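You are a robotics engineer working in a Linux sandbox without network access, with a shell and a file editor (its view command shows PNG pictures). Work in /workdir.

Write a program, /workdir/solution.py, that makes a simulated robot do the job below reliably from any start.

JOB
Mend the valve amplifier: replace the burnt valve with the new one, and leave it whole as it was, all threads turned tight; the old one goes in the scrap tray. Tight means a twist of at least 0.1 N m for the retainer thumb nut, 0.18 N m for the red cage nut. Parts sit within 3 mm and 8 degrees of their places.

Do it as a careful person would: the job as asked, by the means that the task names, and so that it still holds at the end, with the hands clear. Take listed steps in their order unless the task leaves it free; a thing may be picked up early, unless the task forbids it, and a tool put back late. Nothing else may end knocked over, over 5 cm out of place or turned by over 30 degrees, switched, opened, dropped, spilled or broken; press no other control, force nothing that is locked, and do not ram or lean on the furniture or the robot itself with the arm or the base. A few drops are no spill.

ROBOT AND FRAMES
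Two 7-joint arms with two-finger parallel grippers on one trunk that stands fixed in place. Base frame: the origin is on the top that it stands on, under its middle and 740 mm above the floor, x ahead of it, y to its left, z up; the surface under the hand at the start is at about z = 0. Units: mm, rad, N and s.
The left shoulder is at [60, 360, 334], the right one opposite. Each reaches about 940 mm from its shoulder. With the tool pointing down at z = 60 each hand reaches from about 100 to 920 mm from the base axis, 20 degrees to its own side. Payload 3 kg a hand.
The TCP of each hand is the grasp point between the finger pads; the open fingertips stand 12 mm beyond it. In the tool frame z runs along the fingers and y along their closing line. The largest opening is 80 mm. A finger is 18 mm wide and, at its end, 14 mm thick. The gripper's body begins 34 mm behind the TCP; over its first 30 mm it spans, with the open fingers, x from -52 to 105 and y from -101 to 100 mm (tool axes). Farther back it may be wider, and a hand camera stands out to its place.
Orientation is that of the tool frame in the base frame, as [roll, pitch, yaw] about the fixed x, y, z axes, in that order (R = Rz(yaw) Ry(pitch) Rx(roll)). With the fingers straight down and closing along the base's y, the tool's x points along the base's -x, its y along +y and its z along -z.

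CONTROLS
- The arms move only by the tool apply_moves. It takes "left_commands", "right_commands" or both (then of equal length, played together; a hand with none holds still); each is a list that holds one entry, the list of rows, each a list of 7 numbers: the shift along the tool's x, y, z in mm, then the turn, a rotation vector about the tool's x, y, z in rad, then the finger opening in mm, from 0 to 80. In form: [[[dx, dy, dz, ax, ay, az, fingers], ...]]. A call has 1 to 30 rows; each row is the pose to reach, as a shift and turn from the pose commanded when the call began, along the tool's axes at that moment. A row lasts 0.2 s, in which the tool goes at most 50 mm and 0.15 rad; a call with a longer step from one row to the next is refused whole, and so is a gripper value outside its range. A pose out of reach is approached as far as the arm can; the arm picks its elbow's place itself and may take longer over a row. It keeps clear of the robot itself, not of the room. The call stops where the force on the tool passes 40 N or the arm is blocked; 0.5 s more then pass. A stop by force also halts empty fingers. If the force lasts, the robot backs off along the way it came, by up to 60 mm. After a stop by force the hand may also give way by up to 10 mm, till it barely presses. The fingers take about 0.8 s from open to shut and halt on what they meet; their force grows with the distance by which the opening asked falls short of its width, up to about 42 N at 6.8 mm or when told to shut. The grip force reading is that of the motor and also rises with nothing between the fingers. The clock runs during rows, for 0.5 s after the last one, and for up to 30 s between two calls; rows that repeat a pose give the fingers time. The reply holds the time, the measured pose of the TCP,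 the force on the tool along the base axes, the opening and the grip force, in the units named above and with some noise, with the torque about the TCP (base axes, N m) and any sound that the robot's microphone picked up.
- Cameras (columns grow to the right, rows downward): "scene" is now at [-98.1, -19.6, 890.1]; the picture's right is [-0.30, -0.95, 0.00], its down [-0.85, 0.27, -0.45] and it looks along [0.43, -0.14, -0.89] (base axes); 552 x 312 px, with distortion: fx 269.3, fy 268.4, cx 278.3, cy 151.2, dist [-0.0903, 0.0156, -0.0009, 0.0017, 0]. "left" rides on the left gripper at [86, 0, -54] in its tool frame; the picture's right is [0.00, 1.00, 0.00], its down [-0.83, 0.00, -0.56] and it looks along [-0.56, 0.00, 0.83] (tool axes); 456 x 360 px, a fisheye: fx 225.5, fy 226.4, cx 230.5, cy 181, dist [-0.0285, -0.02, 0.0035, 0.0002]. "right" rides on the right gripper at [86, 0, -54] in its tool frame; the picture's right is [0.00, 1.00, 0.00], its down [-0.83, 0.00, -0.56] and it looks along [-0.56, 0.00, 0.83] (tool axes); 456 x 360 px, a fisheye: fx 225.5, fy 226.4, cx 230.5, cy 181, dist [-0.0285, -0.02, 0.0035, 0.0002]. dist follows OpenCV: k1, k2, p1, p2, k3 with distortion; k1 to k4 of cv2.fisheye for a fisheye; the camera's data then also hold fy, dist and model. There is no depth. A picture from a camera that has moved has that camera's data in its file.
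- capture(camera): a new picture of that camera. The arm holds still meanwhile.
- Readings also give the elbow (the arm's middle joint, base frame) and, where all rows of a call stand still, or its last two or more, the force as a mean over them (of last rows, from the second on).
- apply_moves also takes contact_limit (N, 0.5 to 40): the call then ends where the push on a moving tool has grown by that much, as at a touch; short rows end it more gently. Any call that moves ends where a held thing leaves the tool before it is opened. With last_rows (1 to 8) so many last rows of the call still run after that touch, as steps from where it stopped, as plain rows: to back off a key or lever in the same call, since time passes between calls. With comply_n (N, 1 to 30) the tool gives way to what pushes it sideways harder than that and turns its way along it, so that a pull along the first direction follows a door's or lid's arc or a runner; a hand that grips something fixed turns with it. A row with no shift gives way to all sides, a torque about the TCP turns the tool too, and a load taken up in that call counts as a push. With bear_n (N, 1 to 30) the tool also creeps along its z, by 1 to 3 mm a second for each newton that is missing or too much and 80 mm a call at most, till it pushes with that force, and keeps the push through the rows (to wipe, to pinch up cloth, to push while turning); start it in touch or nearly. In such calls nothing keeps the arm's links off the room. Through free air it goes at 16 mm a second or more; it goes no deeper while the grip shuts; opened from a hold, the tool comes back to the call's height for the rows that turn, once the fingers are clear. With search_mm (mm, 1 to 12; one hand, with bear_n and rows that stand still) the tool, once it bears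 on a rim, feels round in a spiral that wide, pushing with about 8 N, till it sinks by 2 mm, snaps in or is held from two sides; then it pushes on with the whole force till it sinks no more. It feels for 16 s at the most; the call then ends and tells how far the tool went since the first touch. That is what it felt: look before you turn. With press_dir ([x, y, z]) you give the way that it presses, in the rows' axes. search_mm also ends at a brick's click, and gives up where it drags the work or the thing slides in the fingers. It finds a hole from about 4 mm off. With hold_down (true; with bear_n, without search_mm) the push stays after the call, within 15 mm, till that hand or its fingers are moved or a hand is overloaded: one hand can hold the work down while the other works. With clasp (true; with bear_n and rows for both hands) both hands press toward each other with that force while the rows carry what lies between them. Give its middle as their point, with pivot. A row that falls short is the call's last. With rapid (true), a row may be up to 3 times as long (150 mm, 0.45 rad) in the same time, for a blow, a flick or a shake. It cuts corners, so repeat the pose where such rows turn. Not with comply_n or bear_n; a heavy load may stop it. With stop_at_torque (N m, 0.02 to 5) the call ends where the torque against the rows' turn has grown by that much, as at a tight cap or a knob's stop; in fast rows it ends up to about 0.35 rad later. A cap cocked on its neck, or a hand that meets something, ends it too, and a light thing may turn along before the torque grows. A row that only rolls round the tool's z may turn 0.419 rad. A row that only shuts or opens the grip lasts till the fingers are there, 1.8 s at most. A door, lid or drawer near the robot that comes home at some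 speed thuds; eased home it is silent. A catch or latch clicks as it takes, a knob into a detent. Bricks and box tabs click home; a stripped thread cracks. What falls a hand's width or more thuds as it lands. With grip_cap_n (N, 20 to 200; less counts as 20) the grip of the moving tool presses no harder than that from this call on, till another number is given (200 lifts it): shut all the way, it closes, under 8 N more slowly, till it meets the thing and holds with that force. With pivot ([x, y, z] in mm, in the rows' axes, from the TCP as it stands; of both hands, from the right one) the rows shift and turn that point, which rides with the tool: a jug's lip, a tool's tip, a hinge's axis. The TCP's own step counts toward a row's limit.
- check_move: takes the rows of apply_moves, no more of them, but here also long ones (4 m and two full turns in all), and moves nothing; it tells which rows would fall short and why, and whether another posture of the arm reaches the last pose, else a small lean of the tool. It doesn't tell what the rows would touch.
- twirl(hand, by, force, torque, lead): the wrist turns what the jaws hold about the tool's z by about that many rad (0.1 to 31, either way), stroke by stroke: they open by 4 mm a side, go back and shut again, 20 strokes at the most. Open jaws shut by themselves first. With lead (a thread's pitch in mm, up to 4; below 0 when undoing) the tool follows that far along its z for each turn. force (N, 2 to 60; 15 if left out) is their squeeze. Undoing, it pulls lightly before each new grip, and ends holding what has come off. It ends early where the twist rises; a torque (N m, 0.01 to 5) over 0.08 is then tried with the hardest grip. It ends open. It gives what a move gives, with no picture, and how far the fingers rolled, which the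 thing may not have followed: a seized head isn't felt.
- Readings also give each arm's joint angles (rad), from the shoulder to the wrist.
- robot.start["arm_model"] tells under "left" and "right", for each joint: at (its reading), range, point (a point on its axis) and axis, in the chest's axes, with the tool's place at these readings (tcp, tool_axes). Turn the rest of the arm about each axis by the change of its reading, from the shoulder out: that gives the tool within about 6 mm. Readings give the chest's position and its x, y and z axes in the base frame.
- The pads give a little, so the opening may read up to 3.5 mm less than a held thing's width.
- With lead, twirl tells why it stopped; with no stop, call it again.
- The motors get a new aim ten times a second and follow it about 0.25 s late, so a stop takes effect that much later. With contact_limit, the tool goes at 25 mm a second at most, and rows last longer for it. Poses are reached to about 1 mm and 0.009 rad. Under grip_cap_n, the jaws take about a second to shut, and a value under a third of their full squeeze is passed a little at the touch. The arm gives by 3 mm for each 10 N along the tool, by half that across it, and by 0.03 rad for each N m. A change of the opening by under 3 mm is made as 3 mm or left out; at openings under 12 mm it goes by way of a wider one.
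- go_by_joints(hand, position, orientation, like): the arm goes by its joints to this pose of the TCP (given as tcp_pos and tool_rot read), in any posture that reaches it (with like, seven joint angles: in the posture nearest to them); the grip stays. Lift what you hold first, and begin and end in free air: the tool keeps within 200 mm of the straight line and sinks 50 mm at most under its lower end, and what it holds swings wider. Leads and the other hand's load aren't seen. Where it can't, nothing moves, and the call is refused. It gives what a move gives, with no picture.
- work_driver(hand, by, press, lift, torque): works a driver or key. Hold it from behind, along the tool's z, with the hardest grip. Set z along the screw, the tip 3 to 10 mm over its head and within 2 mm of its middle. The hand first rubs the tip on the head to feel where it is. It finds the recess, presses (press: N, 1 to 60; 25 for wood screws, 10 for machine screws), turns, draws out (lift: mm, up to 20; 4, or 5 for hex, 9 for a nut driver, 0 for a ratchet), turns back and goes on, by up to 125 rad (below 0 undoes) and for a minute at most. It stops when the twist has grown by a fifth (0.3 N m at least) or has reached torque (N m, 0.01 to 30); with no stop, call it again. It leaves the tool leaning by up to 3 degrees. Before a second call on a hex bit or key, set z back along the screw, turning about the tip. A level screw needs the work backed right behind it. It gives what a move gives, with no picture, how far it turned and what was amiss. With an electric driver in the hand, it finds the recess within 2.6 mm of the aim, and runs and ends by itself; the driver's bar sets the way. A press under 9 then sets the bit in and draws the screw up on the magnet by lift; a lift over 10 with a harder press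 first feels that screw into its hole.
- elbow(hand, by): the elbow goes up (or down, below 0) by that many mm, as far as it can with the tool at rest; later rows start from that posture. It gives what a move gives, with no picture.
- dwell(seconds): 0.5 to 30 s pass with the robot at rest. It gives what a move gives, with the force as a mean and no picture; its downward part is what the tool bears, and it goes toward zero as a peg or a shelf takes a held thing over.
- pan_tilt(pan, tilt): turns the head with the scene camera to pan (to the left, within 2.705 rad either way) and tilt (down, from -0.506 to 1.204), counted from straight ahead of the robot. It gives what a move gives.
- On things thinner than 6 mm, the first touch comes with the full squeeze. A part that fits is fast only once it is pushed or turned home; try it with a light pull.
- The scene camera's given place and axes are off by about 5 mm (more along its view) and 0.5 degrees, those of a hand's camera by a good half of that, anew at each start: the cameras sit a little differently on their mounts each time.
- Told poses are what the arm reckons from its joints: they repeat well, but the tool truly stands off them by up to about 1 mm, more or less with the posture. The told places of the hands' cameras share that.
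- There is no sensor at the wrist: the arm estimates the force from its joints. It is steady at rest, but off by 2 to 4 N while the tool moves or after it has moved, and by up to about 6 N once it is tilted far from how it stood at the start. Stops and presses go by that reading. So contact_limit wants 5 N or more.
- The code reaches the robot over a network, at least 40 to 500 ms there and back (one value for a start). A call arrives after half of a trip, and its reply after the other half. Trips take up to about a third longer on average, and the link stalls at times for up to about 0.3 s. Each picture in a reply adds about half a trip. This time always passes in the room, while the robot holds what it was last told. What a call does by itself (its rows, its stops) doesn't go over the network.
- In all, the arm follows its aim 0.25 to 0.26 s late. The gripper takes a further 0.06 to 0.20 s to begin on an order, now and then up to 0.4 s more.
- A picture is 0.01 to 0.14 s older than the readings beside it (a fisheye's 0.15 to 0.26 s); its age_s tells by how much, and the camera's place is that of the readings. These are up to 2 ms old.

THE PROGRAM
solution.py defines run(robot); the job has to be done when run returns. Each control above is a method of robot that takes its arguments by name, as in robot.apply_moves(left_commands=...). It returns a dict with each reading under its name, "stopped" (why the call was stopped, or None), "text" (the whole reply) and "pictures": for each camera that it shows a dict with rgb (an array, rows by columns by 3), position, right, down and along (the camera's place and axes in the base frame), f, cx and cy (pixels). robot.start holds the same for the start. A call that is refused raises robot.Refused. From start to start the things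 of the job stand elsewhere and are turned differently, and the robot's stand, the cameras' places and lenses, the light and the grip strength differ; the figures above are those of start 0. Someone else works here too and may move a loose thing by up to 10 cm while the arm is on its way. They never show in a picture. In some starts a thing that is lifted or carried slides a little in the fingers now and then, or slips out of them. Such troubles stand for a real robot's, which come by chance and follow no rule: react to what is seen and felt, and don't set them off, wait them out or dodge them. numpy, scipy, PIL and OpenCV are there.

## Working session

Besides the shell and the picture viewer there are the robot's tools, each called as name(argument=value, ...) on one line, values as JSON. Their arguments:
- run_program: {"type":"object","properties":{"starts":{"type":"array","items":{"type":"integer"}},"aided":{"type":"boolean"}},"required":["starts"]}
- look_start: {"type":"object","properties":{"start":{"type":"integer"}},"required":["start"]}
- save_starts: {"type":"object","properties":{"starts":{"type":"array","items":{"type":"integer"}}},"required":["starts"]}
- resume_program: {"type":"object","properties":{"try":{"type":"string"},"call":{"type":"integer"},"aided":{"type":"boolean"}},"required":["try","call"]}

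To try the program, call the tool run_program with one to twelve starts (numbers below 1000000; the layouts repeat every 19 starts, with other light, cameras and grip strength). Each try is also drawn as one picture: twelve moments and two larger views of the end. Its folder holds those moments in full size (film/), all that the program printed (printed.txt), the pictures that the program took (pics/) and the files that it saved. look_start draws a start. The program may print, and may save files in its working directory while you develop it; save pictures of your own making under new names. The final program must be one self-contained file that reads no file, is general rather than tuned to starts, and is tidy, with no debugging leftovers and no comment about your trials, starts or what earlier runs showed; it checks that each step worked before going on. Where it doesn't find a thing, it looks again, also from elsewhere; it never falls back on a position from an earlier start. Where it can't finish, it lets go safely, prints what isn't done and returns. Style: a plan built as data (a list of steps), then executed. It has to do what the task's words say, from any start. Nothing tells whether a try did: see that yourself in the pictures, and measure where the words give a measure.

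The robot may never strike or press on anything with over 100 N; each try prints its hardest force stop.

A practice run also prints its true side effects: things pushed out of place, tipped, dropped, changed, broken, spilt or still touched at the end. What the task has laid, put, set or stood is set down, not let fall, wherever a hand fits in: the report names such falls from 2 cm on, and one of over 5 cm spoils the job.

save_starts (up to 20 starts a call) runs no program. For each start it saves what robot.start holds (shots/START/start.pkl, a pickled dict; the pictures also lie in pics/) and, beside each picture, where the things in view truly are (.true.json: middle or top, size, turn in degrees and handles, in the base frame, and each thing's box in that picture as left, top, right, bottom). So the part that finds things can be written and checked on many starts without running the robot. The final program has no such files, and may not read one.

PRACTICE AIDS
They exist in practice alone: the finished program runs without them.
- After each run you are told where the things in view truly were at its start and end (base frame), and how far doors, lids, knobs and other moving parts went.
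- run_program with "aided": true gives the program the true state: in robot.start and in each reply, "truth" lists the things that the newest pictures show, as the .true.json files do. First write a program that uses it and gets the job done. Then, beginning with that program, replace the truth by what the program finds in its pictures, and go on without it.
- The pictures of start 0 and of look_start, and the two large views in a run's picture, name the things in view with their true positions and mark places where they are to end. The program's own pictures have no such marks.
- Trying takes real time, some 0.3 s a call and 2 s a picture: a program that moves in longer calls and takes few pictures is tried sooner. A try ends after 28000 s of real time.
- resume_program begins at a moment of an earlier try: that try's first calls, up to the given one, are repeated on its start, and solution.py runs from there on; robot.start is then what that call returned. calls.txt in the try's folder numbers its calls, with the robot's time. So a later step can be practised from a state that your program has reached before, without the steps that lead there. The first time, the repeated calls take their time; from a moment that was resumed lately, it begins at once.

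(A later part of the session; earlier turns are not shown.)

```bash
cd /workdir; cat src/d_things.py
```

```text
# ---------------------------------------------------------------- the things of the job

# The amplifier's frame: under the post, x toward its back, y to its left.
CHASSIS = np.vstack([solid(*block) for block in (
    ((-43, 130), (-126, 121), 52), ((-57, -43), (-6, 16), 44), ((-57, -43), (49, 71), 44),      # box, knobs
    ((-4, 4), (-4, 4), 174), ((-4, 4), (-38, -30), 152), ((-4, 4), (-100, -92), 152),           # post, studs
    ((-12, 12), (28, 90), 105), ((-20, 20), (-110, -106), 58), ((-20, 20), (106, 110), 58),     # cans, ridges
    ((86, 115), (-85, -30), 96), ((78, 122), (-78, -37), 88),                                   # coils
    ((85, 115), (31, 103), 109), ((76, 124), (40, 94), 99))])
IN_SOCKET = columns(placed(circle(16), 0, -65, 0)[0][::6], 135)
FITTED = {"cage": solid((-28, 28), (-113, 113), 162), "retainer": solid((-18, 18), (-106, -24), 145, 135),
          "burnt valve": IN_SOCKET, "new valve": IN_SOCKET}
SOCKET, SOCKET_GRIP = -65.0, 122.0

# A valve, along its axis from the tips of its pins.
VALVE_MIDDLE, BASE_GRIP, TOP_GRIP = 42.5, 22.0, 69.0
GLASS, BASE, RIB = 28.0, 31.5, 16.2


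@dataclass
class Aspect:
    """One of the ways in which a loose thing can lie, as it looks from above."""

    outline: np.ndarray
    height: float           # of the outline over the ground
    middle: float           # the height at which the fingers take it
    span: float             # the yaws up to this one look different
    rightings: tuple = ()   # unless it is upright: the grips that tip it on toward that
    handicap: float = 0.0   # the lead that it needs over another aspect


@dataclass
class Sighting:
    score: float
    position: np.ndarray
    yaw: float
    aspect: Aspect

    @property
    def ground(self):
        return self.position[2] - self.aspect.height


@dataclass(eq=False)
class Part:
    """A piece that comes off the amplifier and goes back. Heights are those of the TCP that holds it."""

    name: str
    seat: float             # its place, to the left of the post
    seated: float           # the height there
    standing: float         # the height when it stands on the table
    top: float              # its top, counted from the TCP
    size: tuple             # its length and the width that the fingers take
    gap: float              # the opening that passes it
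    parking: tuple          # a handy place on the table, in the amplifier's frame, and the hand's yaw there
    aspects: list           # upright first
    least_score: float

    def __post_init__(self):
        self.lying = None   # (its top, the yaw of a hand that takes it) while it is off the amplifier
        self.astray = False     # whether it may be anywhere and lie in any way

    @property
    def fitted(self):
        return not self.lying

    @property
    def height(self):
        return self.standing + self.top

    @property
    def underside(self):
        return plate(-self.size[0] / 2, self.size[0] / 2, 0, self.size[1] / 2, self.standing)

    def cues(self, chart):
        return {}

    def body(self, top, yaw):
        length, width = vec(*self.size) / 2
        return solid((-length, length), (-width, width), top[2]) @ turn(UP * yaw).T + level(top, 0)


class Cover(Part):
    grip_places = ((0, 0), (20, 0), (-20, 0))       # how far along it, and how far above its middle

    def sightings(self, view, around, reach, yaw, doubt):
        yaws = yaw + np.linspace(-doubt, doubt, 1 + 2 * math.ceil(doubt / rad(2)))
        score, position, yaw = match_outline([view], self.aspects[0].outline, around, reach, yaws, 0.6)
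        return [(position, yaw)] if score > self.least_score else []

    def hand_yaws(self, yaw):
        return [yaw, yaw + math.pi]


@dataclass(eq=False)
class Nut(Part):
    radius: float
    tint: object            # a function that tells how much a colour is like the nut's
    colour: np.ndarray
    pitch: float
    tight: float            # the twist that is asked for
    lowest: float = 0.0     # the height that keeps the turning fingers off what lies below
    sweep: tuple = None     # the hand's yaws that keep them off the post

    THREAD, COLLAR = 6 * TURN, 4.2
    grip_places = ((0, 0), (0, 10), (0, 12.5))

    def __post_init__(self):
        super().__post_init__()
        self.undone = 0.0   # how far it has been turned out

    @property
    def on_thread(self):
        return self.seated + self.pitch * np.clip(self.undone, 0, self.THREAD + math.pi) / TURN

    def spots(self, chart):
        """How much of the nut's colour each place has, and how much more than its surroundings."""
        tint = self.tint(chart.rgb)
        core = blur(tint, 0.5 * self.radius / chart.cell)
        return core, core - blur(tint, 1.5 * self.radius / chart.cell)

    def cues(self, chart):
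        core, spots = self.spots(chart)
        return {0: np.clip(np.minimum(2 * spots, core), 0, 0.25) + np.clip(4 * (core - 0.06), -0.25, 0)}

    def sightings(self, view, around, reach, yaw=0.0, doubt=None):
        chart = Chart(view, around, reach + 2 * self.radius, 0.6 if reach < 40 else 1.2)
        (core, spots), found = self.spots(chart), []
        for guess in peaks(chart, spots, self.radius, 5):
            if apart(guess, around) < reach + self.radius and chart.lookup(core, guess[None])[0] > 0.15:
                side_in_view = self.height * level(guess - view.eye, 0) / (view.eye - guess)[2]
                middle, sound = fit_disc(view, guess + 0.4 * side_in_view, self.radius, self.colour)
                if sound > 0.6:
                    found.append((middle, yaw))
        return sorted(found, key=lambda sighting: apart(sighting[0], around))

    def shows_collar(self, view, rim):
        """Whether a slanted view shows the dark bore above the rim, as it is when the nut lies upside down."""
        patch = placed(circle(0.8), 0, 0, 0)[0]
        shades = view.sample(rim + patch + UP * vec(0, self.COLLAR)[:, None, None]).mean((1, 2)) + 20
        return shades[1] < 0.75 * shades[0]

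    def hand_yaws(self, yaw):
        return [yaw + rad(angle) for angle in (0, 30, -30, 60, -60, 90, -90, 180)]


@dataclass(eq=False)
class Valve:
    name: str
    fitted: bool
    lying: tuple = None     # (its middle, the heading from pins to top) once it is known to lie somewhere

    size, height, least_score = (85, 32), 15.0, 0.7
    aspects = [Aspect(np.vstack([lengthwise(-29, -8, 16, 16), lengthwise(-4, 28, 14.5), lengthwise(-41, -33, 2, 5, 8),
                                 crosswise(14, -30, -4, 28), circle(14.5, 28, span=1.5)]), height, height, TURN)]

    def cues(self, chart):
        """Glinting pins, a dark base with a thin red rib, and a darkish glass."""
        grey, red = np.log(chart.rgb.mean(-1) + 20), redness(blur(chart.rgb, 0.8 / chart.cell))
        glint, round_about = np.maximum(grey - chart.blur(grey, 3), 0), chart.blur(grey, 35)
        rib = cv2.dilate(red - np.maximum(chart.blur(red, 6), 0), disc(19 / chart.cell))
        return {-35: 2 * np.minimum(chart.blur(glint, 4), 0.06),
                -18: 0.5 * np.clip(round_about - chart.blur(grey, 5), -0.3, 0.3) + 1.2 * np.clip(rib - 0.03, 0, 0.12),
                20: 0.6 * np.clip(round_about - chart.blur(grey, 10), -0.3, 0.15)}

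    def frame(self):
        """The tips of its pins as it lies, and its axes: along it, across it and down."""
        middle, angle = self.lying
        axes = lying_axes(angle) @ turn(vec(0, -0.04, 0))
        return middle - VALVE_MIDDLE * axes[:, 0], axes


def lying_axes(yaw):
    return turn(UP * yaw) @ np.diag([1.0, -1.0, -1.0])


@dataclass
class SideGrip:
    """A way to take a lying thing: that far along it, the TCP that far short of its axis."""

    along: float
    side: int               # 1: the camera toward the thing's top
    pitch: float = 0.0      # the fingers slant toward its foot
    lean: float = 0.0       # the hand leans round its axis
    short: float = 0.0
    gap: float = 36.0       # the opening on the way in
    width: float = GLASS    # of what is then between the fingers
    spin: float = 0.0       # a round thing can be taken from any side
    tip: float = 0.0        # how far the hand is to raise the thing's top before it sets it down
    aside: float = 0.0      # the hand stands off to one side, and a finger rakes the thing toward it

    def pose(self, origin, axes):
        axes = axes @ turn(UP * self.spin) @ turn(vec(self.lean, 0, 0))
        return (origin + axes @ vec(self.along, self.aside, -self.short),
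                axes @ turn(vec(0, -self.pitch, 0)) @ np.diag([self.side, self.side, 1]))

    @property
    def bite(self):
        """The share of a round thing's width that lies between the ends of the fingers."""
        above_axis = self.short - TIP * math.cos(self.pitch) - 9 * abs(math.sin(self.pitch))
        return math.sqrt(1 - min(1, max(0, 2 * above_axis / self.width)) ** 2)


def fitting(grips, frame, ground, obstacles, least_gap):
    """Those of the grips that leave the hand room, raised off the ground as needed, the handiest first."""
    obstacles, rated = obstacles[obstacles[:, 2] > ground + 4], []
    obstacles = obstacles[apart(obstacles, frame[0]) < 320]
    for grip in grips:
        position, axes = grip.pose(*frame)
        most, lowest = max(10.5, grip.short), position[2] + (hand_points(grip.gap) @ axes[2]).min()
        grip.short += max(0, ground + 2.2 - lowest) / math.cos(grip.lean)
        if grip.short <= most:
            gap = clearance(*grip.pose(*frame), grip.gap, obstacles)
            awkward = 6 * abs(grip.lean) + 3 * abs(grip.pitch) + 0.02 * abs(grip.along - grips[0].along)
            if gap >= least_gap:
                rated.append((min(gap, 8) - awkward - 0.3 * grip.short, grip))
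    return [grip for _, grip in sorted(rated, key=lambda pair: -pair[0])]


def valve_grips(valve, obstacles, places, shorts, least_gap):
    grips = [SideGrip(along, side, rad(pitch), rad(lean), short, *((36, GLASS) if along > VALVE_MIDDLE else (40, BASE)))
             for along, side, pitch, lean, short in itertools.product(
                 places, (1, -1), (0, 15, -15, 30), (0, 8, -8, 15, -15, 22, -22, 30, -30), shorts)]
    return fitting(grips, valve.frame(), valve.lying[0][2] - valve.height, obstacles, least_gap)


def onward_grips(part, aspect):
    """The grips that tip a part on toward upright, or that take it from above once it is."""
    return [replace(grip, spin=spin, gap=part.gap, width=part.size[1]) for grip in aspect.rightings or [SideGrip(0, 1)]
            for spin in np.arange(0, TURN, aspect.span or rad(20))]


def plain_grips(part, aspect):
    """The grips that only move a part. A nut that has fallen over can also be taken by its ends."""
    spins = (0, 12, -12) if aspect.span else range(0, 180, 15)
    grips = [SideGrip(along, side, rad(pitch), rad(lean), short, part.gap, part.size[1], rad(spin))
             for (along, short), spin, side, pitch, lean in itertools.product(
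                 part.grip_places, spins, (-1, 1), (0, 25, -25, 12, -12, 38, -38, 50, -50), (0, 10, -10, 20, -20))]
    return grips + [replace(grip, spin=grip.spin + rad(90), width=part.height) for grip in grips if aspect.span == TURN]


def raking_grips(part, aspect):
    return [replace(grip, aside=aside, gap=grip.width + 2 * abs(aside) + 10) for grip in plain_grips(part, aspect)
            for aside in (-26, -13, 13, 26) if not grip.lean and grip.width + 2 * abs(aside) < 71]


def ways_out(valve, obstacles):
    """Shifts along the table that bring a hemmed-in valve toward the open, the best first."""
    pins, axes = valve.frame()
    obstacles = obstacles[(obstacles[:, 2] > pins[2] - 11) & (apart(obstacles, pins) < 320)]
    low, rated = obstacles[obstacles[:, 2] < pins[2] + 15], []

    def valve_gap(shift):
        return off_line(low, pins + shift + 14 * axes[:, 0], pins + shift + 71 * axes[:, 0]).min(initial=50)

    for angle, distance in itertools.product(np.arange(0, TURN, rad(22.5)), (15, 28, 45, 70)):
        shift = distance * heading(valve.lying[1] + angle)
        gaps = [valve_gap(stage) for stage in np.linspace(0, shift, 6)]
        if min(gaps) > min(gaps[0], 20) - 1:
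            room = max(clearance(*SideGrip(along, side, 0, rad(lean), 2).pose(pins + shift, axes), 36, obstacles)
                       for along, side, lean in itertools.product((52, 63), (1, -1), (0, 10, -10)))
            rated.append((min(room, 10) + 0.5 * min(gaps[1], 22) + 0.1 * min(gaps[-1], 35) - 0.04 * distance, shift))
    return [shift for _, shift in sorted(rated, key=lambda pair: -pair[0])]


def drags(valve, obstacles):
    """Pinches high up on a valve, each with a shift that the hand has room to draw it by, the best first."""
    pins, axes = valve.frame()
    pinches = valve_grips(valve, obstacles, (23, 50, 64), (0, 10, 14, 17, 19.5, 22.5, 24), 1.5)
    pinches = sorted((pinch for pinch in pinches if pinch.bite > 0.8), key=lambda pinch: -min(pinch.bite, 0.92))
    obstacles = obstacles[(obstacles[:, 2] > pins[2] - 11) & (apart(obstacles, pins) < 320)]
    for shift, pinch in itertools.product(ways_out(valve, obstacles), pinches):
        if all(clearance(*pinch.pose(pins + stage, axes), pinch.gap, obstacles) > 1
               for stage in np.linspace(shift, shift / 5, 5)):
            yield pinch, shift


NUT_RIGHTINGS = SideGrip(0, 1, rad(25), tip=rad(75)), SideGrip(0, -1, rad(50), tip=rad(75))


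def nut_aspects(radius, head, collar, bore=None):
    """A knurled head on a short collar: on end, on its side, and leaning on the rims of both."""
    rings, neck = (radius, bore, bore) if bore else (radius,), -head / 2 - Nut.COLLAR
    flank = np.vstack([lengthwise(-head / 2, head / 2, radius, radius), lengthwise(neck, -head / 2 - 1, collar),
                       crosswise(radius - 1, head / 2), crosswise(collar - 1, neck),
                       [row for row in crosswise(radius - 1, -head / 2) if abs(row[1]) > collar]])
    lean = math.atan2(Nut.COLLAR, radius - collar)
    sin, cos = math.sin(lean), math.cos(lean)
    slanted = np.vstack([circle(radius, -head / 2 * sin, math.pi / 2, math.pi, cos),
                         *(circle(ring, head / 2 * sin, squash=cos) for ring in rings)])
    straightenings = [SideGrip(0, side, rad(pitch), tip=lean) for side, pitch in ((1, 0), (1, 20), (-1, 20), (-1, 38))]
    return [Aspect(np.vstack([circle(ring) for ring in rings]), head / 2 - neck, -neck, 0),
            Aspect(flank, radius, radius, TURN, NUT_RIGHTINGS),
            Aspect(slanted, collar * sin + (head / 2 - neck) * cos, collar * sin - neck * cos, TURN, straightenings)]


def make_parts():
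    thumb_nut = dict(seated=153.5, standing=18.0, top=-4.5, size=(18, 17), gap=28, least_score=0.45,
                     aspects=nut_aspects(9.1, 9.3, 4.5, 2.2), radius=9.1, tint=brassiness,
                     colour=vec(0.5, 0.5, -1), pitch=0.8, tight=0.1, lowest=157.7)
    cage = np.vstack([lengthwise(-110, 110, 27), slots(range(26, 99, 9)), *[crosswise(25, -112, 112)] * 2,
                      *[circle(3.3), slots((17, 107), rad(90))] * 3])
    retainer = np.vstack([lengthwise(-33, 33, 18), crosswise(10, -41, 41), circle(11.6), circle(3, -31), circle(3, 31)])
    on_its_lugs = Aspect(retainer, 10, 8, math.pi, (SideGrip(20, 1, tip=math.pi),), 0.06)
    parts = [
        Cover("cage", 0, 145.0, 93.0, 16.0, (224, 54), 72, (235, 555, 0), [Aspect(cage, 109, 93, math.pi)], 0.22),
        Cover("retainer", SOCKET, 148.3, 14.3, -11.3, (82, 36), 48, (205, 385, rad(-90)),
              [Aspect(retainer, 3, 8, math.pi), on_its_lugs], 0.42),
        Nut("red cage nut", 0, 175.5, 14.8, 2.5, (28, 26.5), 38, (130, 475, rad(-90)),
            nut_aspects(13.45, 13.1, 7), 0.5, radius=13.45, tint=redness, colour=vec(1, -0.5, -0.5),
            pitch=1.0, tight=0.18),
        Nut("outer thumb nut", -96, parking=(143, 385, rad(-90)), **thumb_nut),
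        Nut("inner thumb nut", -34, parking=(267, 385, rad(-90)), sweep=(rad(-146), rad(-34)), **thumb_nut)]
    return {part.name: part for part in parts}


def brassiness(rgb):
    return yellowness(rgb) - 0.3


def red_spots(view):
    """Places in a wide picture that look like the red nut on top of the dark cage."""
    chart = Chart(view, vec(420, 0, 175), 480, 3.0)
    red, grey = redness(chart.rgb), np.log(chart.rgb.mean(-1) + 20)
    spots = blur(red, 2.5) - blur(np.maximum(red, 0), 8) - 0.15 * (chart.blur(grey, 30) - chart.blur(grey, 150))
    return peaks(chart, np.where(chart.seen & (blur(red, 2) > 0.05), spots, -1).astype(np.float32), 40, 3)


def calibrate(pictures, nut, guess):
    """How the camera truly sits on the hand, and where the nut is, from several views of the nut."""
    mount, top = np.zeros(6), guess
    for _ in range(2):
        sighted = []
        for picture in pictures:
            view = View(picture, mount)
            for middle, _ in nut.sightings(view, top, 20)[:1]:
                mm_per_pixel = np.linalg.norm(middle - view.eye) / picture["f"]
                sighted.append((picture, view.project(middle), mm_per_pixel))
        if len(sighted) < 4:
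            raise Trouble("the red nut is not seen well enough")

        def misfit(x):
            misses = [(View(picture, x[:6]).project(level(x[6:], top[2])) - pixel) * scale
                      for picture, pixel, scale in sighted]
            return np.concatenate([x[:3] / 2.5, x[3:6] / 0.006, np.ravel(misses) / 0.15])

        fit = least_squares(misfit, [*mount, *top[:2]], x_scale=[1, 1, 1, 0.003, 0.003, 0.003, 1, 1],
                            loss="soft_l1", f_scale=2.5)
        mount, top = fit.x[:6], level(fit.x[6:], top[2])
    if np.median(np.abs(fit.fun[6:])) > 3:
        raise Trouble("the views of the red nut disagree")
    return mount, top


def find_tray(view, around, reach):
    """The middle of the yellow tray and the points of its rim."""
    chart = Chart(view, level(around, 30), reach + 90, 2.0)
    for points in blobs(chart, chart.seen & (yellowness(blur(chart.rgb, 1)) > 0.38)):
        middle, sides, _ = box = cv2.minAreaRect(points[:, :2].astype(np.float32))
        if 100 < min(sides) < 135 and 120 < max(sides) < 155 and len(points) * 4 > 0.6 * np.prod(sides):
            corners = cv2.boxPoints(box)
            rim = np.linspace(corners, np.roll(corners, 1, 0), 18).reshape(-1, 2)
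            return level(middle, 4), columns(np.column_stack([rim, np.zeros(len(rim))]), 31)
    return None


def find_loose(thing, views, around, reach, grounds, shunned):
    """The best sighting of a thing that lies in any way on any of the grounds, and not below a shunned point."""
    def cues(charts):
        chart, each = charts[0], [thing.cues(chart) for chart in charts]
        bonuses = {along: np.median([layers[along] for layers in each], axis=0) for along in each[0]}
        taken = np.zeros(chart.seen.shape, np.uint8)
        above = shunned[shunned[:, 2] > chart.middle[2] + 12]
        for x, y in np.round((above - chart.middle)[:, :2] / chart.cell + chart.half).astype(int):
            cv2.circle(taken, (int(x), int(y)), math.ceil(7 / chart.cell), 1, -1)
        bonuses[0] = bonuses.get(0, 0) - np.median([~chart.seen for chart in charts], axis=0) - taken
        return bonuses

    found = []
    for aspect, ground in itertools.product(thing.aspects, grounds):
        size = extent(aspect.outline)
        cell = max(0.4, min(0.7, size / 30)) if reach < 40 else max(1.2, size / 40)
        yaws = np.linspace(0, aspect.span, max(1, round(aspect.span * size / cell / 3)), endpoint=False)
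        found.append(Sighting(*match_outline(views, aspect.outline, level(around, ground + aspect.height),
                                             reach, yaws, cell, cues), aspect))
    return max(found, key=lambda seen: seen.score - seen.aspect.handicap)


def find_mark(view, foot):
    """The heading of the red rib on an upright valve's base, if it is in view. The base's sides tell its middle."""
    facing, heights = angle_of(view.eye - foot), UP * np.arange(17, 31)[:, None, None]
    across, steps, shifts = heading(facing + rad(90)), np.linspace(-20, 20, 161), np.linspace(-3.5, 3.5, 71)
    shade = np.log(view.sample(foot + steps[:, None] * across + heights)[..., 1:].mean(-1) + 20)
    slope = np.abs(np.gradient(np.median(shade, axis=0)))
    sides = sum(np.sqrt(np.interp(shifts + side, steps, slope) + 0.002) for side in (16, -16))
    foot = foot + across * middle_of_peak(shifts, sides, 0.85)
    sines = np.linspace(-0.98, 0.98, 60)
    ring = RIB * np.array([heading(facing + angle) for angle in np.arcsin(sines)])
    red = np.median(redness(view.sample(foot + ring + heights)), axis=0)
    return facing + math.asin(middle_of_peak(sines, red, 0.6)) if red.max() > 0.14 else None


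def against_mat(chart):
    """How much brighter and how much warmer than the mat each cell of a chart is."""
    if not chart.seen.any():
        raise Trouble("the camera does not get to see the table")
    logs = np.log(blur(chart.rgb, 0.7) + 15)
    bright, warm = logs.mean(-1), logs[..., 0] - logs[..., 2]
    mat = chart.seen & (warm < np.percentile(warm[chart.seen], 45))
    return bright - np.median(bright[mat]), warm - np.median(warm[mat])


def wooden_things(view, around):
    """Points on the blocks and boards that lie round a place. Things may stand on a board."""
    chart = Chart(view, level(around, 20), 170, 1.5)
    _, warm = against_mat(chart)
    wood = cv2.morphologyEx((chart.seen & (warm > 0.2)).astype(np.uint8), cv2.MORPH_OPEN, np.ones((7, 7), np.uint8))
    rim = (wood > cv2.erode(wood, np.ones((3, 3), np.uint8))) & (np.indices(wood.shape).sum(0) % 2 == 0)
    sparse = (np.indices(wood.shape) % 6 == 0).all(0)
    boards = np.zeros_like(wood)
    for contour in cv2.findContours(wood, cv2.RETR_EXTERNAL, cv2.CHAIN_APPROX_SIMPLE)[0]:
        if max(cv2.minAreaRect(contour)[1]) * chart.cell > 130:
            cv2.fillConvexPoly(boards, cv2.convexHull(contour), 1)
    laden = cv2.erode(boards, disc(12)) > 0
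    return np.vstack([columns(chart.points[rim | (wood > 0) & sparse], 21), columns(chart.points[laden & sparse], 49)])


def pale_things(view, around):
    """Places on the table where something pale stands, such as a leaflet."""
    chart = Chart(view, level(around, 0), 330, 3.0)
    bright, warm = against_mat(chart)
    pale = (chart.seen & (bright + 2 * np.minimum(warm, 0.08) > 0.42) & (warm < 0.3)).astype(np.uint8)
    pale = cv2.morphologyEx(pale, cv2.MORPH_OPEN, np.ones((3, 3), np.uint8))
    return chart.points[(pale > 0) & (np.indices(pale.shape) % 4 == 0).all(0)]


def free_room(view, around):
    """A chart of the table, and on it the distance to the nearest place that is not bare mat, lit or shaded."""
    chart = Chart(view, level(around, 0), 260, 2.5)
    bright, warm = against_mat(chart)
    plain = chart.seen & (-1.1 < bright) & (bright < 0.45) & (np.abs(warm) < 0.2)
    return chart, cv2.distanceTransform(plain.astype(np.uint8), cv2.DIST_L2, 3) * chart.cell
```

```bash
cd /workdir; cat src/a_core.py; cat src/b_vis.py
```

```text
"""Replace the burnt valve of the amplifier with the new one and put everything else back.

The left hand does the work, guided by its own camera. The right hand holds the new valve
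while the left one changes its grip. Lengths are in mm, angles in rad, in the base frame.
"""
import contextlib
import functools
import itertools
import math
from dataclasses import dataclass, replace

import cv2
import numpy as np
from scipy.optimize import least_squares, minimize
from scipy.spatial.transform import Rotation

rad = math.radians
TURN = 2 * math.pi
UP = np.array([0.0, 0.0, 1.0])
TOOL_DOWN = np.diag([-1.0, 1.0, -1.0])
SHOULDERS = {"left": np.array([60.0, 360.0, 334.0]), "right": np.array([60.0, -360.0, 334.0])}
CAMERA = np.array([86.0, 0.0, -54.0])       # a hand's camera in its tool frame
TIP = 12.0                                  # the fingertips stand this far beyond the TCP
HARDEST = 200                               # the grip cap that leaves the full squeeze


class Trouble(Exception):
    """A step did not work out."""


class OutOfReach(Trouble):
    """An arm fell short of a pose."""


# ---------------------------------------------------------------- geometry

def vec(*values):
    return np.array(values, float)


def heading(angle):
    return vec(math.cos(angle), math.sin(angle), 0.0)


def angle_of(direction):
    return math.atan2(direction[1], direction[0])


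def wrap(angle, near=0.0):
    return near + (angle - near + math.pi) % TURN - math.pi


def turn(rotation_vector):
    return Rotation.from_rotvec(rotation_vector).as_matrix()


def rotvec(matrix):
    return Rotation.from_matrix(matrix).as_rotvec()


def roll_pitch_yaw(axes):
    yaw = angle_of(axes[:, 0])
    rest = turn(-UP * yaw) @ axes
    return [math.atan2(-rest[1, 2], rest[1, 1]), math.atan2(-rest[2, 0], rest[0, 0]), yaw]


def level(point, z):
    return vec(point[0], point[1], z)


def apart(points, point):
    """Distance as seen from above."""
    return np.linalg.norm(points[..., :2] - point[:2], axis=-1)


def off_line(points, start, end):
    """Distance, as seen from above, from the stretch between two points."""
    way, offsets = (end - start)[:2], points[..., :2] - start[:2]
    share = np.clip(offsets @ way / (way @ way + 1e-9), 0, 1)
    return np.linalg.norm(offsets - share[..., None] * way, axis=-1)


def pointing_down(yaw, tilt=0.0):
    """Tool axes. At yaw 0 the fingers close along y, the camera toward the robot; tilt lifts the camera."""
    return turn(UP * yaw) @ TOOL_DOWN @ turn(vec(0, tilt, 0))


def swing_and_yaw(axes):
    """Split tool axes into a yaw about the vertical and the swing away from it that follows."""
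    across = np.cross(-UP, axes[:, 2])
    size = np.linalg.norm(across)
    swing = across * math.atan2(size, -axes[2, 2]) / (size + 1e-12)
    return swing, angle_of(-turn(swing).T @ axes[:, 0])


def leg(start, start_axes, end, end_axes, step):
    """Poses along a straight line, close enough together to be rows."""
    spin = rotvec(start_axes.T @ end_axes)
    count = max(1, math.ceil(np.linalg.norm(end - start) / step), math.ceil(np.linalg.norm(spin) / 0.145))
    return [(start + share * (end - start), start_axes @ turn(share * spin))
            for share in np.arange(1, count + 1) / count]


# ---------------------------------------------------------------- hands

class Hand:
    """One arm. It keeps the commanded pose (the aim), as all rows count from there."""

    WRIST = (rad(-186), rad(94))        # the left tool's yaw, counted from the arm's bearing
    CAUGHT = 0.75                       # no roll needs this much torque
    FOLDED = 335.0                      # nearer to its shoulder the hand may meet the robot's body
    ROLLING = 190.0                     # lower down near its shoulder a long roll swings the whole forearm round

    def __init__(self, robot, side):
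        self.robot, self.side = robot, side
        self.sign = 1 if side == "left" else -1
        self.reply = robot.start
        self.opening = 80.0
        self.carried_width = None
        self.resync()

    def read(self, name):
        return np.array(self.reply[f"{self.side}_{name}"], float)

    @property
    def pos(self):
        return self.read("tcp_pos")

    @property
    def axes(self):
        return Rotation.from_euler("xyz", self.read("tool_rot")).as_matrix()

    @property
    def yaw(self):
        """The commanded yaw, unwrapped as the wrist stands."""
        near = self.bearing(self.aim) + self.sign * self.read("joint angles")[6]
        return wrap(swing_and_yaw(self.aim_axes)[1], near)

    def resync(self):
        self.aim, self.aim_axes = self.pos, self.axes

    def bearing(self, point):
        return angle_of(point - SHOULDERS[self.side])

    def yaw_range(self, point):
        return sorted(self.bearing(point) + self.sign * end for end in self.WRIST)

    def can_turn_to(self, yaw, point, stretch=0.0):
        low, high = self.yaw_range(point)
        return low - stretch <= wrap(yaw, (low + high) / 2) <= high + stretch

    def tilts_easily(self, position, axes):
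        """Low over the table, the wrist allows a far tilt only away from the shoulder."""
        tilt = np.linalg.norm(axes[:2, 2])
        return tilt < 0.47 or -axes[:, 2] @ heading(self.bearing(position)) > 0.55 * tilt

    def play(self, rows, **options):
        """Run rows. Returns whether a touch that was asked for ended them."""
        rows = [[float(value) for value in row] for row in rows]
        self.reply = self.robot.apply_moves(**{self.side + "_commands": [rows]}, **options)
        stopped = self.reply["stopped"]
        self.opening = rows[-1][6]
        self.aim = self.aim + self.aim_axes @ rows[-1][:3]
        self.aim_axes = self.aim_axes @ turn(rows[-1][3:6])
        miss = max(np.linalg.norm(self.pos - self.aim), 100 * np.linalg.norm(rotvec(self.axes.T @ self.aim_axes)))
        if stopped or "bear_n" in options or miss > 6:
            self.resync()
        if self.carried_width and ("held thing" in (stopped or "") or not self.holds(self.carried_width)):
            self.carried_width = None
            raise Trouble(f"the {self.side} hand lost what it held")
        if stopped and not options.keys() & {"contact_limit", "bear_n"}:
            raise Trouble(stopped)
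        if not stopped and miss > (6 if "out of reach" in self.reply["text"] else 25) and "bear_n" not in options:
            raise OutOfReach(f"the {self.side} arm falls short")
        return bool(stopped)

    def row_to(self, position, axes):
        return [*(self.aim_axes.T @ (position - self.aim)), *rotvec(self.aim_axes.T @ axes), self.opening]

    def follow(self, poses, **options):
        """Pass through (position, axes) poses, one to a row."""
        while poses:
            rows = [self.row_to(*pose) for pose in poses[:30]]
            rows = list(itertools.takewhile(lambda row: np.linalg.norm(row[3:6]) < 2.6, rows))
            poses = poses[len(rows):]
            if self.play(rows, **options):
                return True
        return False

    def go(self, position, axes=None, step=30.0, **options):
        axes = self.aim_axes if axes is None else axes
        return self.follow(leg(self.aim, self.aim_axes, position, axes, step), **options)

    def feel(self, position, step=2.5, limit=8):
        """Creep toward a place. Returns whether the hand met something on the way."""
        return self.go(position, step=step, contact_limit=limit)

    def back_off(self, distance, step=25.0):
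        self.go(self.aim - distance * self.aim_axes[:, 2], step=step)

    def route(self, position, axes, floor=lambda *pose: 0.0, bow=0.0):
        """Poses that lead up, across and down. On the way the hand turns as the wrist allows,
        stays above the floor, a function of its pose, and swerves sideways by that share of the distance."""
        way = level(position - self.aim, 0)
        swing, yaw = swing_and_yaw(self.aim_axes)[0], self.yaw
        end_swing, end_yaw = swing_and_yaw(axes)
        end_yaw = wrap(end_yaw, np.mean(self.yaw_range(position)))
        angle, length = abs(end_yaw - yaw) + np.linalg.norm(end_swing - swing), np.linalg.norm(way)
        shares = np.linspace(0, 1, 1 + max(1, math.ceil(length * (1 + abs(bow)) / 36), math.ceil(angle / 0.145)))
        shoulder = level(SHOULDERS[self.side], 0)
        points = self.aim + np.outer(shares, way) + np.outer(bow * np.sin(math.pi * shares), np.cross(UP, way))
        radii = apart(points, shoulder)
        least = np.interp(shares, (0, 0.2, 0.8, 1), np.minimum((radii[0], np.inf, np.inf, radii[-1]), self.FOLDED))
        points = shoulder + (points - shoulder) * np.maximum(least / radii, 1)[:, None]
        track = [(point, turn(swing + share * (end_swing - swing)) @ pointing_down(yaw + share * (end_yaw - yaw)))
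                 for point, share in zip(points, shares)]
        heights = np.maximum([floor(*pose) for pose in track], min(self.aim[2], position[2]))
        if abs(end_yaw - yaw) > rad(100) and not self.carried_width:
            heights = np.maximum(heights, self.ROLLING * (radii < 560))
        heights[[0, -1]] = np.maximum(heights[[0, -1]], (self.aim[2], position[2]))
        heights = (heights - 0.8 * length * np.abs(shares - shares[:, None])).max(axis=1)
        tops = [(level(point, height), turned) for (point, turned), height in zip(track, heights)]
        across = [pose for start, end in zip(tops[:1] + tops, tops + tops[-1:]) for pose in leg(*start, *end, 48)]
        near = level(position, min(heights[-1], position[2] + 36))
        return (leg(self.aim, self.aim_axes, *tops[0], 30) + across
                + leg(*tops[-1], near, axes, 30) + leg(near, axes, position, axes, 12))

    def reaches(self, poses):
        rows = np.array([self.row_to(*pose) for pose in poses[::-3][::-1][-30:]])
        for before, spin in zip(rows[:, 3:6], rows[1:, 3:6]):
            if np.linalg.norm(spin - before) > math.pi:     # past a half turn, the turn goes on the same way round
                spin *= 1 - TURN / np.linalg.norm(spin)
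        return "fall short" not in self.robot.check_move(**{self.side + "_commands": [rows.tolist()]})["text"]

    def travel(self, position, axes, height=0.0):
        self.follow(self.route(position, axes, lambda *pose: height))

    def swing_to(self, position, axes, joints):
        """Go to a pose in the posture nearest to the given joint angles, or else straight there."""
        try:
            self.reply = self.robot.go_by_joints(hand=self.side, position=position.tolist(),
                                                 orientation=roll_pitch_yaw(axes), like=joints)
        except self.robot.Refused:
            self.go(position, axes)
        self.resync()
        if np.linalg.norm(self.pos - position) > 10:
            raise Trouble(f"the {self.side} arm did not reach its posture")

    def settle(self, position, axes):
        """Take up a pose in free air exactly. The arm ignores tiny steps, so it comes from behind."""
        behind = position - 4 * axes[:, 2]
        for _ in range(3):
            self.follow(leg(self.aim, self.aim_axes, behind, axes, 25) + [(behind, axes)] + [(position, axes)] * 2)
            miss = self.pos - position
            if np.linalg.norm(miss) < 0.5:
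                return
            self.aim = self.aim + 0.8 * miss
        if np.linalg.norm(miss) > 3:
            raise Trouble(f"the {self.side} hand cannot take up its pose")

    def holds(self, width):
        return abs(self.read("grip_width") - width) < 4.5

    def fingers(self, opening, **options):
        self.carried_width, shutting = None, opening < self.read("grip_width")
        try:
            self.play([[0, 0, 0, 0, 0, 0, opening]], **options)
        except Trouble:     # a jolt as the fingers let go halts them
            if shutting:
                raise
            self.play([[0, 0, 0, 0, 0, 0, opening]], **options)

    def grip(self, width, squeeze):
        """Shut the fingers. Returns whether they hold something that wide."""
        self.fingers(0, grip_cap_n=squeeze)
        self.carried_width = width if self.holds(width) else None
        return self.carried_width is not None

    def roll_rows(self, yaw, opening, shift=(0, 0, 0)):
        angle = yaw - self.yaw
        return [[*shift, 0, 0, -part, opening]
                for part in np.linspace(0, angle, 1 + max(1, math.ceil(abs(angle) / 0.41)))[1:]]

    def roll_to(self, yaw):
        self.play(self.roll_rows(yaw, self.opening), stop_at_torque=self.CAUGHT)

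    def wind_back(self, yaw, opening, height):
        """Open, take up the height, yield a little to a sideways push and roll to a yaw."""
        push = level(self.read("force"), 0)
        shift = self.aim_axes.T @ (UP * (height - self.aim[2]) + 0.07 * push * (np.linalg.norm(push) > 5))
        self.carried_width = None
        self.play([[0, 0, 0, 0, 0, 0, opening], [*shift, 0, 0, 0, opening]]
                  + self.roll_rows(yaw, opening, shift), stop_at_torque=self.CAUGHT)
        if np.linalg.norm(self.pos - self.aim) > 2.5:
            raise Trouble("the open fingers catch on something")

    def twirl(self, angle, torque, pitch):
        """Turn a nut in with a light grip, and on with the hardest one once it meets its seat.
        Returns whether the twist rose to the torque, and whether the seat was felt at all."""
        self.reply = self.robot.twirl(hand=self.side, by=angle, force=20, torque=torque, lead=pitch)
        self.opening, self.carried_width = float(self.read("grip_width")), None
        self.resync()
        return "torque asked for" in (self.reply["stopped"] or ""), self.reply["strokes"] > 1

    def picture(self):
        return self.robot.capture(camera=self.side)["pictures"][self.side]


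# ---------------------------------------------------------------- pictures

class View:
    """A picture with its camera. The mount is a small shift and turn of the camera in its own axes."""

    def __init__(self, picture, mount=np.zeros(6)):
        self.picture = picture
        self.rgb = picture["rgb"].astype(np.float32)
        told = np.array([picture["right"], picture["down"], picture["along"]], float).T
        told = Rotation.from_matrix(told).as_matrix()
        self.eye = np.array(picture["position"], float) + told @ mount[:3]
        self.axes = told @ turn(mount[3:])
        self.focal = vec(picture["f"], picture["fy"])
        self.centre = vec(picture["cx"], picture["cy"])

    def project(self, points):
        """Pixels of points; those outside the lens's field get a pixel outside the picture."""
        seen = (np.asarray(points, float) - self.eye) @ self.axes
        k = self.picture["dist"]
        off_axis = np.hypot(seen[..., 0], seen[..., 1]) + 1e-9
        angle = np.arctan2(off_axis, seen[..., 2])
        if self.picture["model"] == "fisheye":
            bent = angle * np.polyval([k[3], k[2], k[1], k[0], 1], angle ** 2)
        else:
            bent = np.tan(angle) * np.polyval([k[4], k[1], k[0], 1], np.tan(angle) ** 2)
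        pixels = seen[..., :2] * (bent / off_axis)[..., None] * self.focal + self.centre
        return np.where((angle < 1.0)[..., None], pixels, -100.0)

    def sees(self, points):
        """Whether points lie within the picture; of a hand's camera, in the part clear of the fingers."""
        height, width = self.rgb.shape[:2]
        pixels = self.project(points)
        bottom = 0.65 * height if self.picture["model"] == "fisheye" else height
        return ((pixels > 2) & (pixels < vec(width, bottom) - 2)).all(-1)

    def sample(self, points):
        """Colours at a grid of points, black where they are out of sight."""
        pixels = self.project(points).astype(np.float32)
        return np.clip(cv2.remap(self.rgb, pixels[..., 0], pixels[..., 1], cv2.INTER_CUBIC), 0, 255)


class Chart:
    """A view laid flat on the level plane through a point: rows run along y, columns along x."""

    def __init__(self, view, middle, reach, cell):
        self.middle, self.cell, self.half = np.array(middle, float), cell, round(reach / cell)
        steps = np.arange(-self.half, self.half + 1) * cell
        self.points = self.middle + np.stack([*np.meshgrid(steps, steps), np.zeros((steps.size,) * 2)], -1)
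        self.rgb = view.sample(self.points)
        self.seen = view.sees(self.points)

    def blur(self, layer, sigma):
        """A mean over the surroundings that leaves out what is out of sight."""
        weight = self.seen.astype(np.float32)
        return blur(layer * weight, sigma / self.cell) / np.maximum(blur(weight, sigma / self.cell), 0.05)

    def point(self, column, row):
        return self.middle + vec(column - self.half, row - self.half, 0) * self.cell

    def lookup(self, layer, points):
        cells = ((points - self.middle)[..., :2] / self.cell + self.half).astype(np.float32)
        cells = cells.reshape(1, -1, 2) if cells.ndim < 3 else cells
        values = cv2.remap(layer, cells[..., 0], cells[..., 1], cv2.INTER_LINEAR, borderMode=cv2.BORDER_REPLICATE)
        return values.reshape(points.shape[:-1])


def redness(rgb):
    red, green, blue = np.moveaxis(rgb, -1, 0)
    return (red - green - 1.5 * np.abs(green - blue)) / (red + 25)


def yellowness(rgb):
    red, green, blue = np.moveaxis(rgb, -1, 0)
    return (np.minimum(red, 1.35 * green) - blue) / (red + 25)


def blur(image, sigma):
    return cv2.GaussianBlur(image, (0, 0), sigma)


def disc(radius):
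    return cv2.getStructuringElement(cv2.MORPH_ELLIPSE, (2 * round(radius) + 1,) * 2)


def edge_field(rgb, sigma):
    """Edges as doubled-angle vectors, whose length levels off at 1 for a clear edge."""
    smooth = blur(np.log(rgb + 30), sigma)
    gx, gy = (cv2.Sobel(smooth, cv2.CV_32F, *order) * sigma / 8 for order in ((1, 0), (0, 1)))
    strength = (gx * gx + gy * gy).sum(-1)
    field = np.stack([(gx * gx - gy * gy).sum(-1), (2 * gx * gy).sum(-1)], -1)
    return field / (np.sqrt(strength + 1e-9) * (np.sqrt(strength) + 0.08))[..., None]


def circle(radius, x=0.0, span=math.pi, facing=0.0, squash=1.0):
    """An outline: rows of x, y and the direction across the edge, about a millimetre apart."""
    angles = facing + np.linspace(-span, span, max(24, round(2 * span * radius)), endpoint=False)
    cos, sin = np.cos(angles), np.sin(angles)
    return np.column_stack([x + radius * squash * cos, radius * sin, np.arctan2(squash * sin, cos)])


def lengthwise(start, end, *offsets):
    return np.array([(x, sign * y, math.pi / 2) for x in np.arange(start, end + 0.1)
                     for y in offsets for sign in (-1, 1)])


def crosswise(reach, *places):
    return np.array([(x, y, 0.0) for x in places for y in np.arange(-reach, reach + 0.1)])


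def slots(places, direction=0.0):
    """Narrow slots across an outline, at both sides of its middle. A quarter turn stands for their absence."""
    return np.array([(sign * x + edge, y, direction) for x in places for sign in (-1, 1)
                     for edge in (-1.5, 1.5) for y in np.linspace(-14, 14, 6)])


def placed(outline, x, y, yaw):
    """The outline's points in the plane and the doubled-angle vectors of its edges."""
    points = np.column_stack([outline[:, :2], np.zeros(len(outline))]) @ turn(UP * yaw).T + vec(x, y, 0)
    across = 2 * (outline[:, 2] + yaw)
    return points, np.column_stack([np.cos(across), np.sin(across)])


def extent(outline):
    return np.linalg.norm(outline[:, :2], axis=1).max()


def match_outline(views, outline, around, reach, yaws, cell, cues=lambda charts: {}):
    """How well a level outline lies on the edges that the views agree on, at best, with its place and yaw.
    The function `cues` gives layers of bonuses, each with the place along the outline's x at which it counts."""
    size = extent(outline)
    charts = [Chart(view, around, reach + size + 4 * cell, cell) for view in views]
    chart, bonuses = charts[0], cues(charts)
    field = np.mean([edge_field(chart.rgb, 1.5) for chart in charts], axis=0)
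    half = math.ceil(size / cell) + 1
    best = (-np.inf, None)
    for yaw in yaws:
        points, edges = placed(outline, 0, 0, yaw)
        xs, ys = (np.round(points[:, :2] / cell).astype(int) + half).T
        stamp = np.zeros((2 * half + 1, 2 * half + 1, 2), np.float32)
        np.add.at(stamp, (ys, xs), edges / len(edges))
        scores = cv2.matchTemplate(field, stamp, cv2.TM_CCORR)
        for along, layer in bonuses.items():
            x, y, _ = np.round(along * heading(yaw) / cell).astype(int) + half
            scores += layer[y:y + len(scores), x:x + len(scores)]
        _, score, _, (column, row) = cv2.minMaxLoc(scores)
        if score > best[0]:
            best = score, vec(*chart.point(column + half, row + half)[:2], yaw * size)
    layers = cv2.split(field)

    def misfit(pose):
        points, edges = placed(outline, pose[0], pose[1], pose[2] / size)
        return -np.mean(sum(chart.lookup(layer, points) * edge for layer, edge in zip(layers, edges.T)))

    fit = minimize(misfit, best[1], method="Nelder-Mead",
                   options={"initial_simplex": best[1] + cell * np.eye(4, 3), "xatol": 0.03})
    return best[0] + misfit(best[1]) - fit.fun, level(fit.x, around[2]), fit.x[2] / size


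def peaks(chart, response, spacing, count):
    """The points of a chart's highest peaks, the highest first."""
    size = 2 * round(spacing / chart.cell) + 1
    tops = response == cv2.dilate(response, np.ones((size, size), np.uint8))
    return chart.points[tops][np.argsort(-response[tops])[:count]]


def middle_of_peak(places, response, share):
    return np.average(places, weights=np.maximum(response - share * response.max(), 1e-9))


def blobs(chart, mask):
    """The points of each connected patch of a mask, the largest first."""
    count, labels = cv2.connectedComponents(mask.astype(np.uint8))
    sizes = np.bincount(labels.ravel())
    return [chart.points[labels == label] for label in sorted(range(1, count), key=lambda n: -sizes[n])[:12]]


def fit_disc(view, guess, radius, colour):
    """The middle of a round top, from its far rim, where its colour gives way to the background."""
    middle, radii = np.array(guess, float), np.linspace(radius - 3.5, radius + 3.5, 36)
    for _ in range(4):
        angles = angle_of(middle - view.eye) + np.linspace(-1.6, 1.6, 48)
        spokes = np.column_stack([np.cos(angles), np.sin(angles), 0 * angles])
        tint = view.sample(middle + spokes[:, None] * radii[None, :, None]) @ colour
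        inside, outside = tint[:, :6].mean(1, keepdims=True), tint[:, -6:].mean(1, keepdims=True)
        share = np.clip((tint - outside) / np.maximum(inside - outside, 5), 0, 1).mean(1)
        rim = (middle + spokes * (radii[0] + 7 * share)[:, None])[:, :2]
        fit = least_squares(lambda xy: np.linalg.norm(rim - xy, axis=1) - radius, middle[:2],
                            loss="cauchy", f_scale=0.25)
        middle = level(fit.x, middle[2])
    sound = (np.abs(fit.fun) < 0.7) & (inside - outside > 12).ravel()
    return middle, sound.mean()
```

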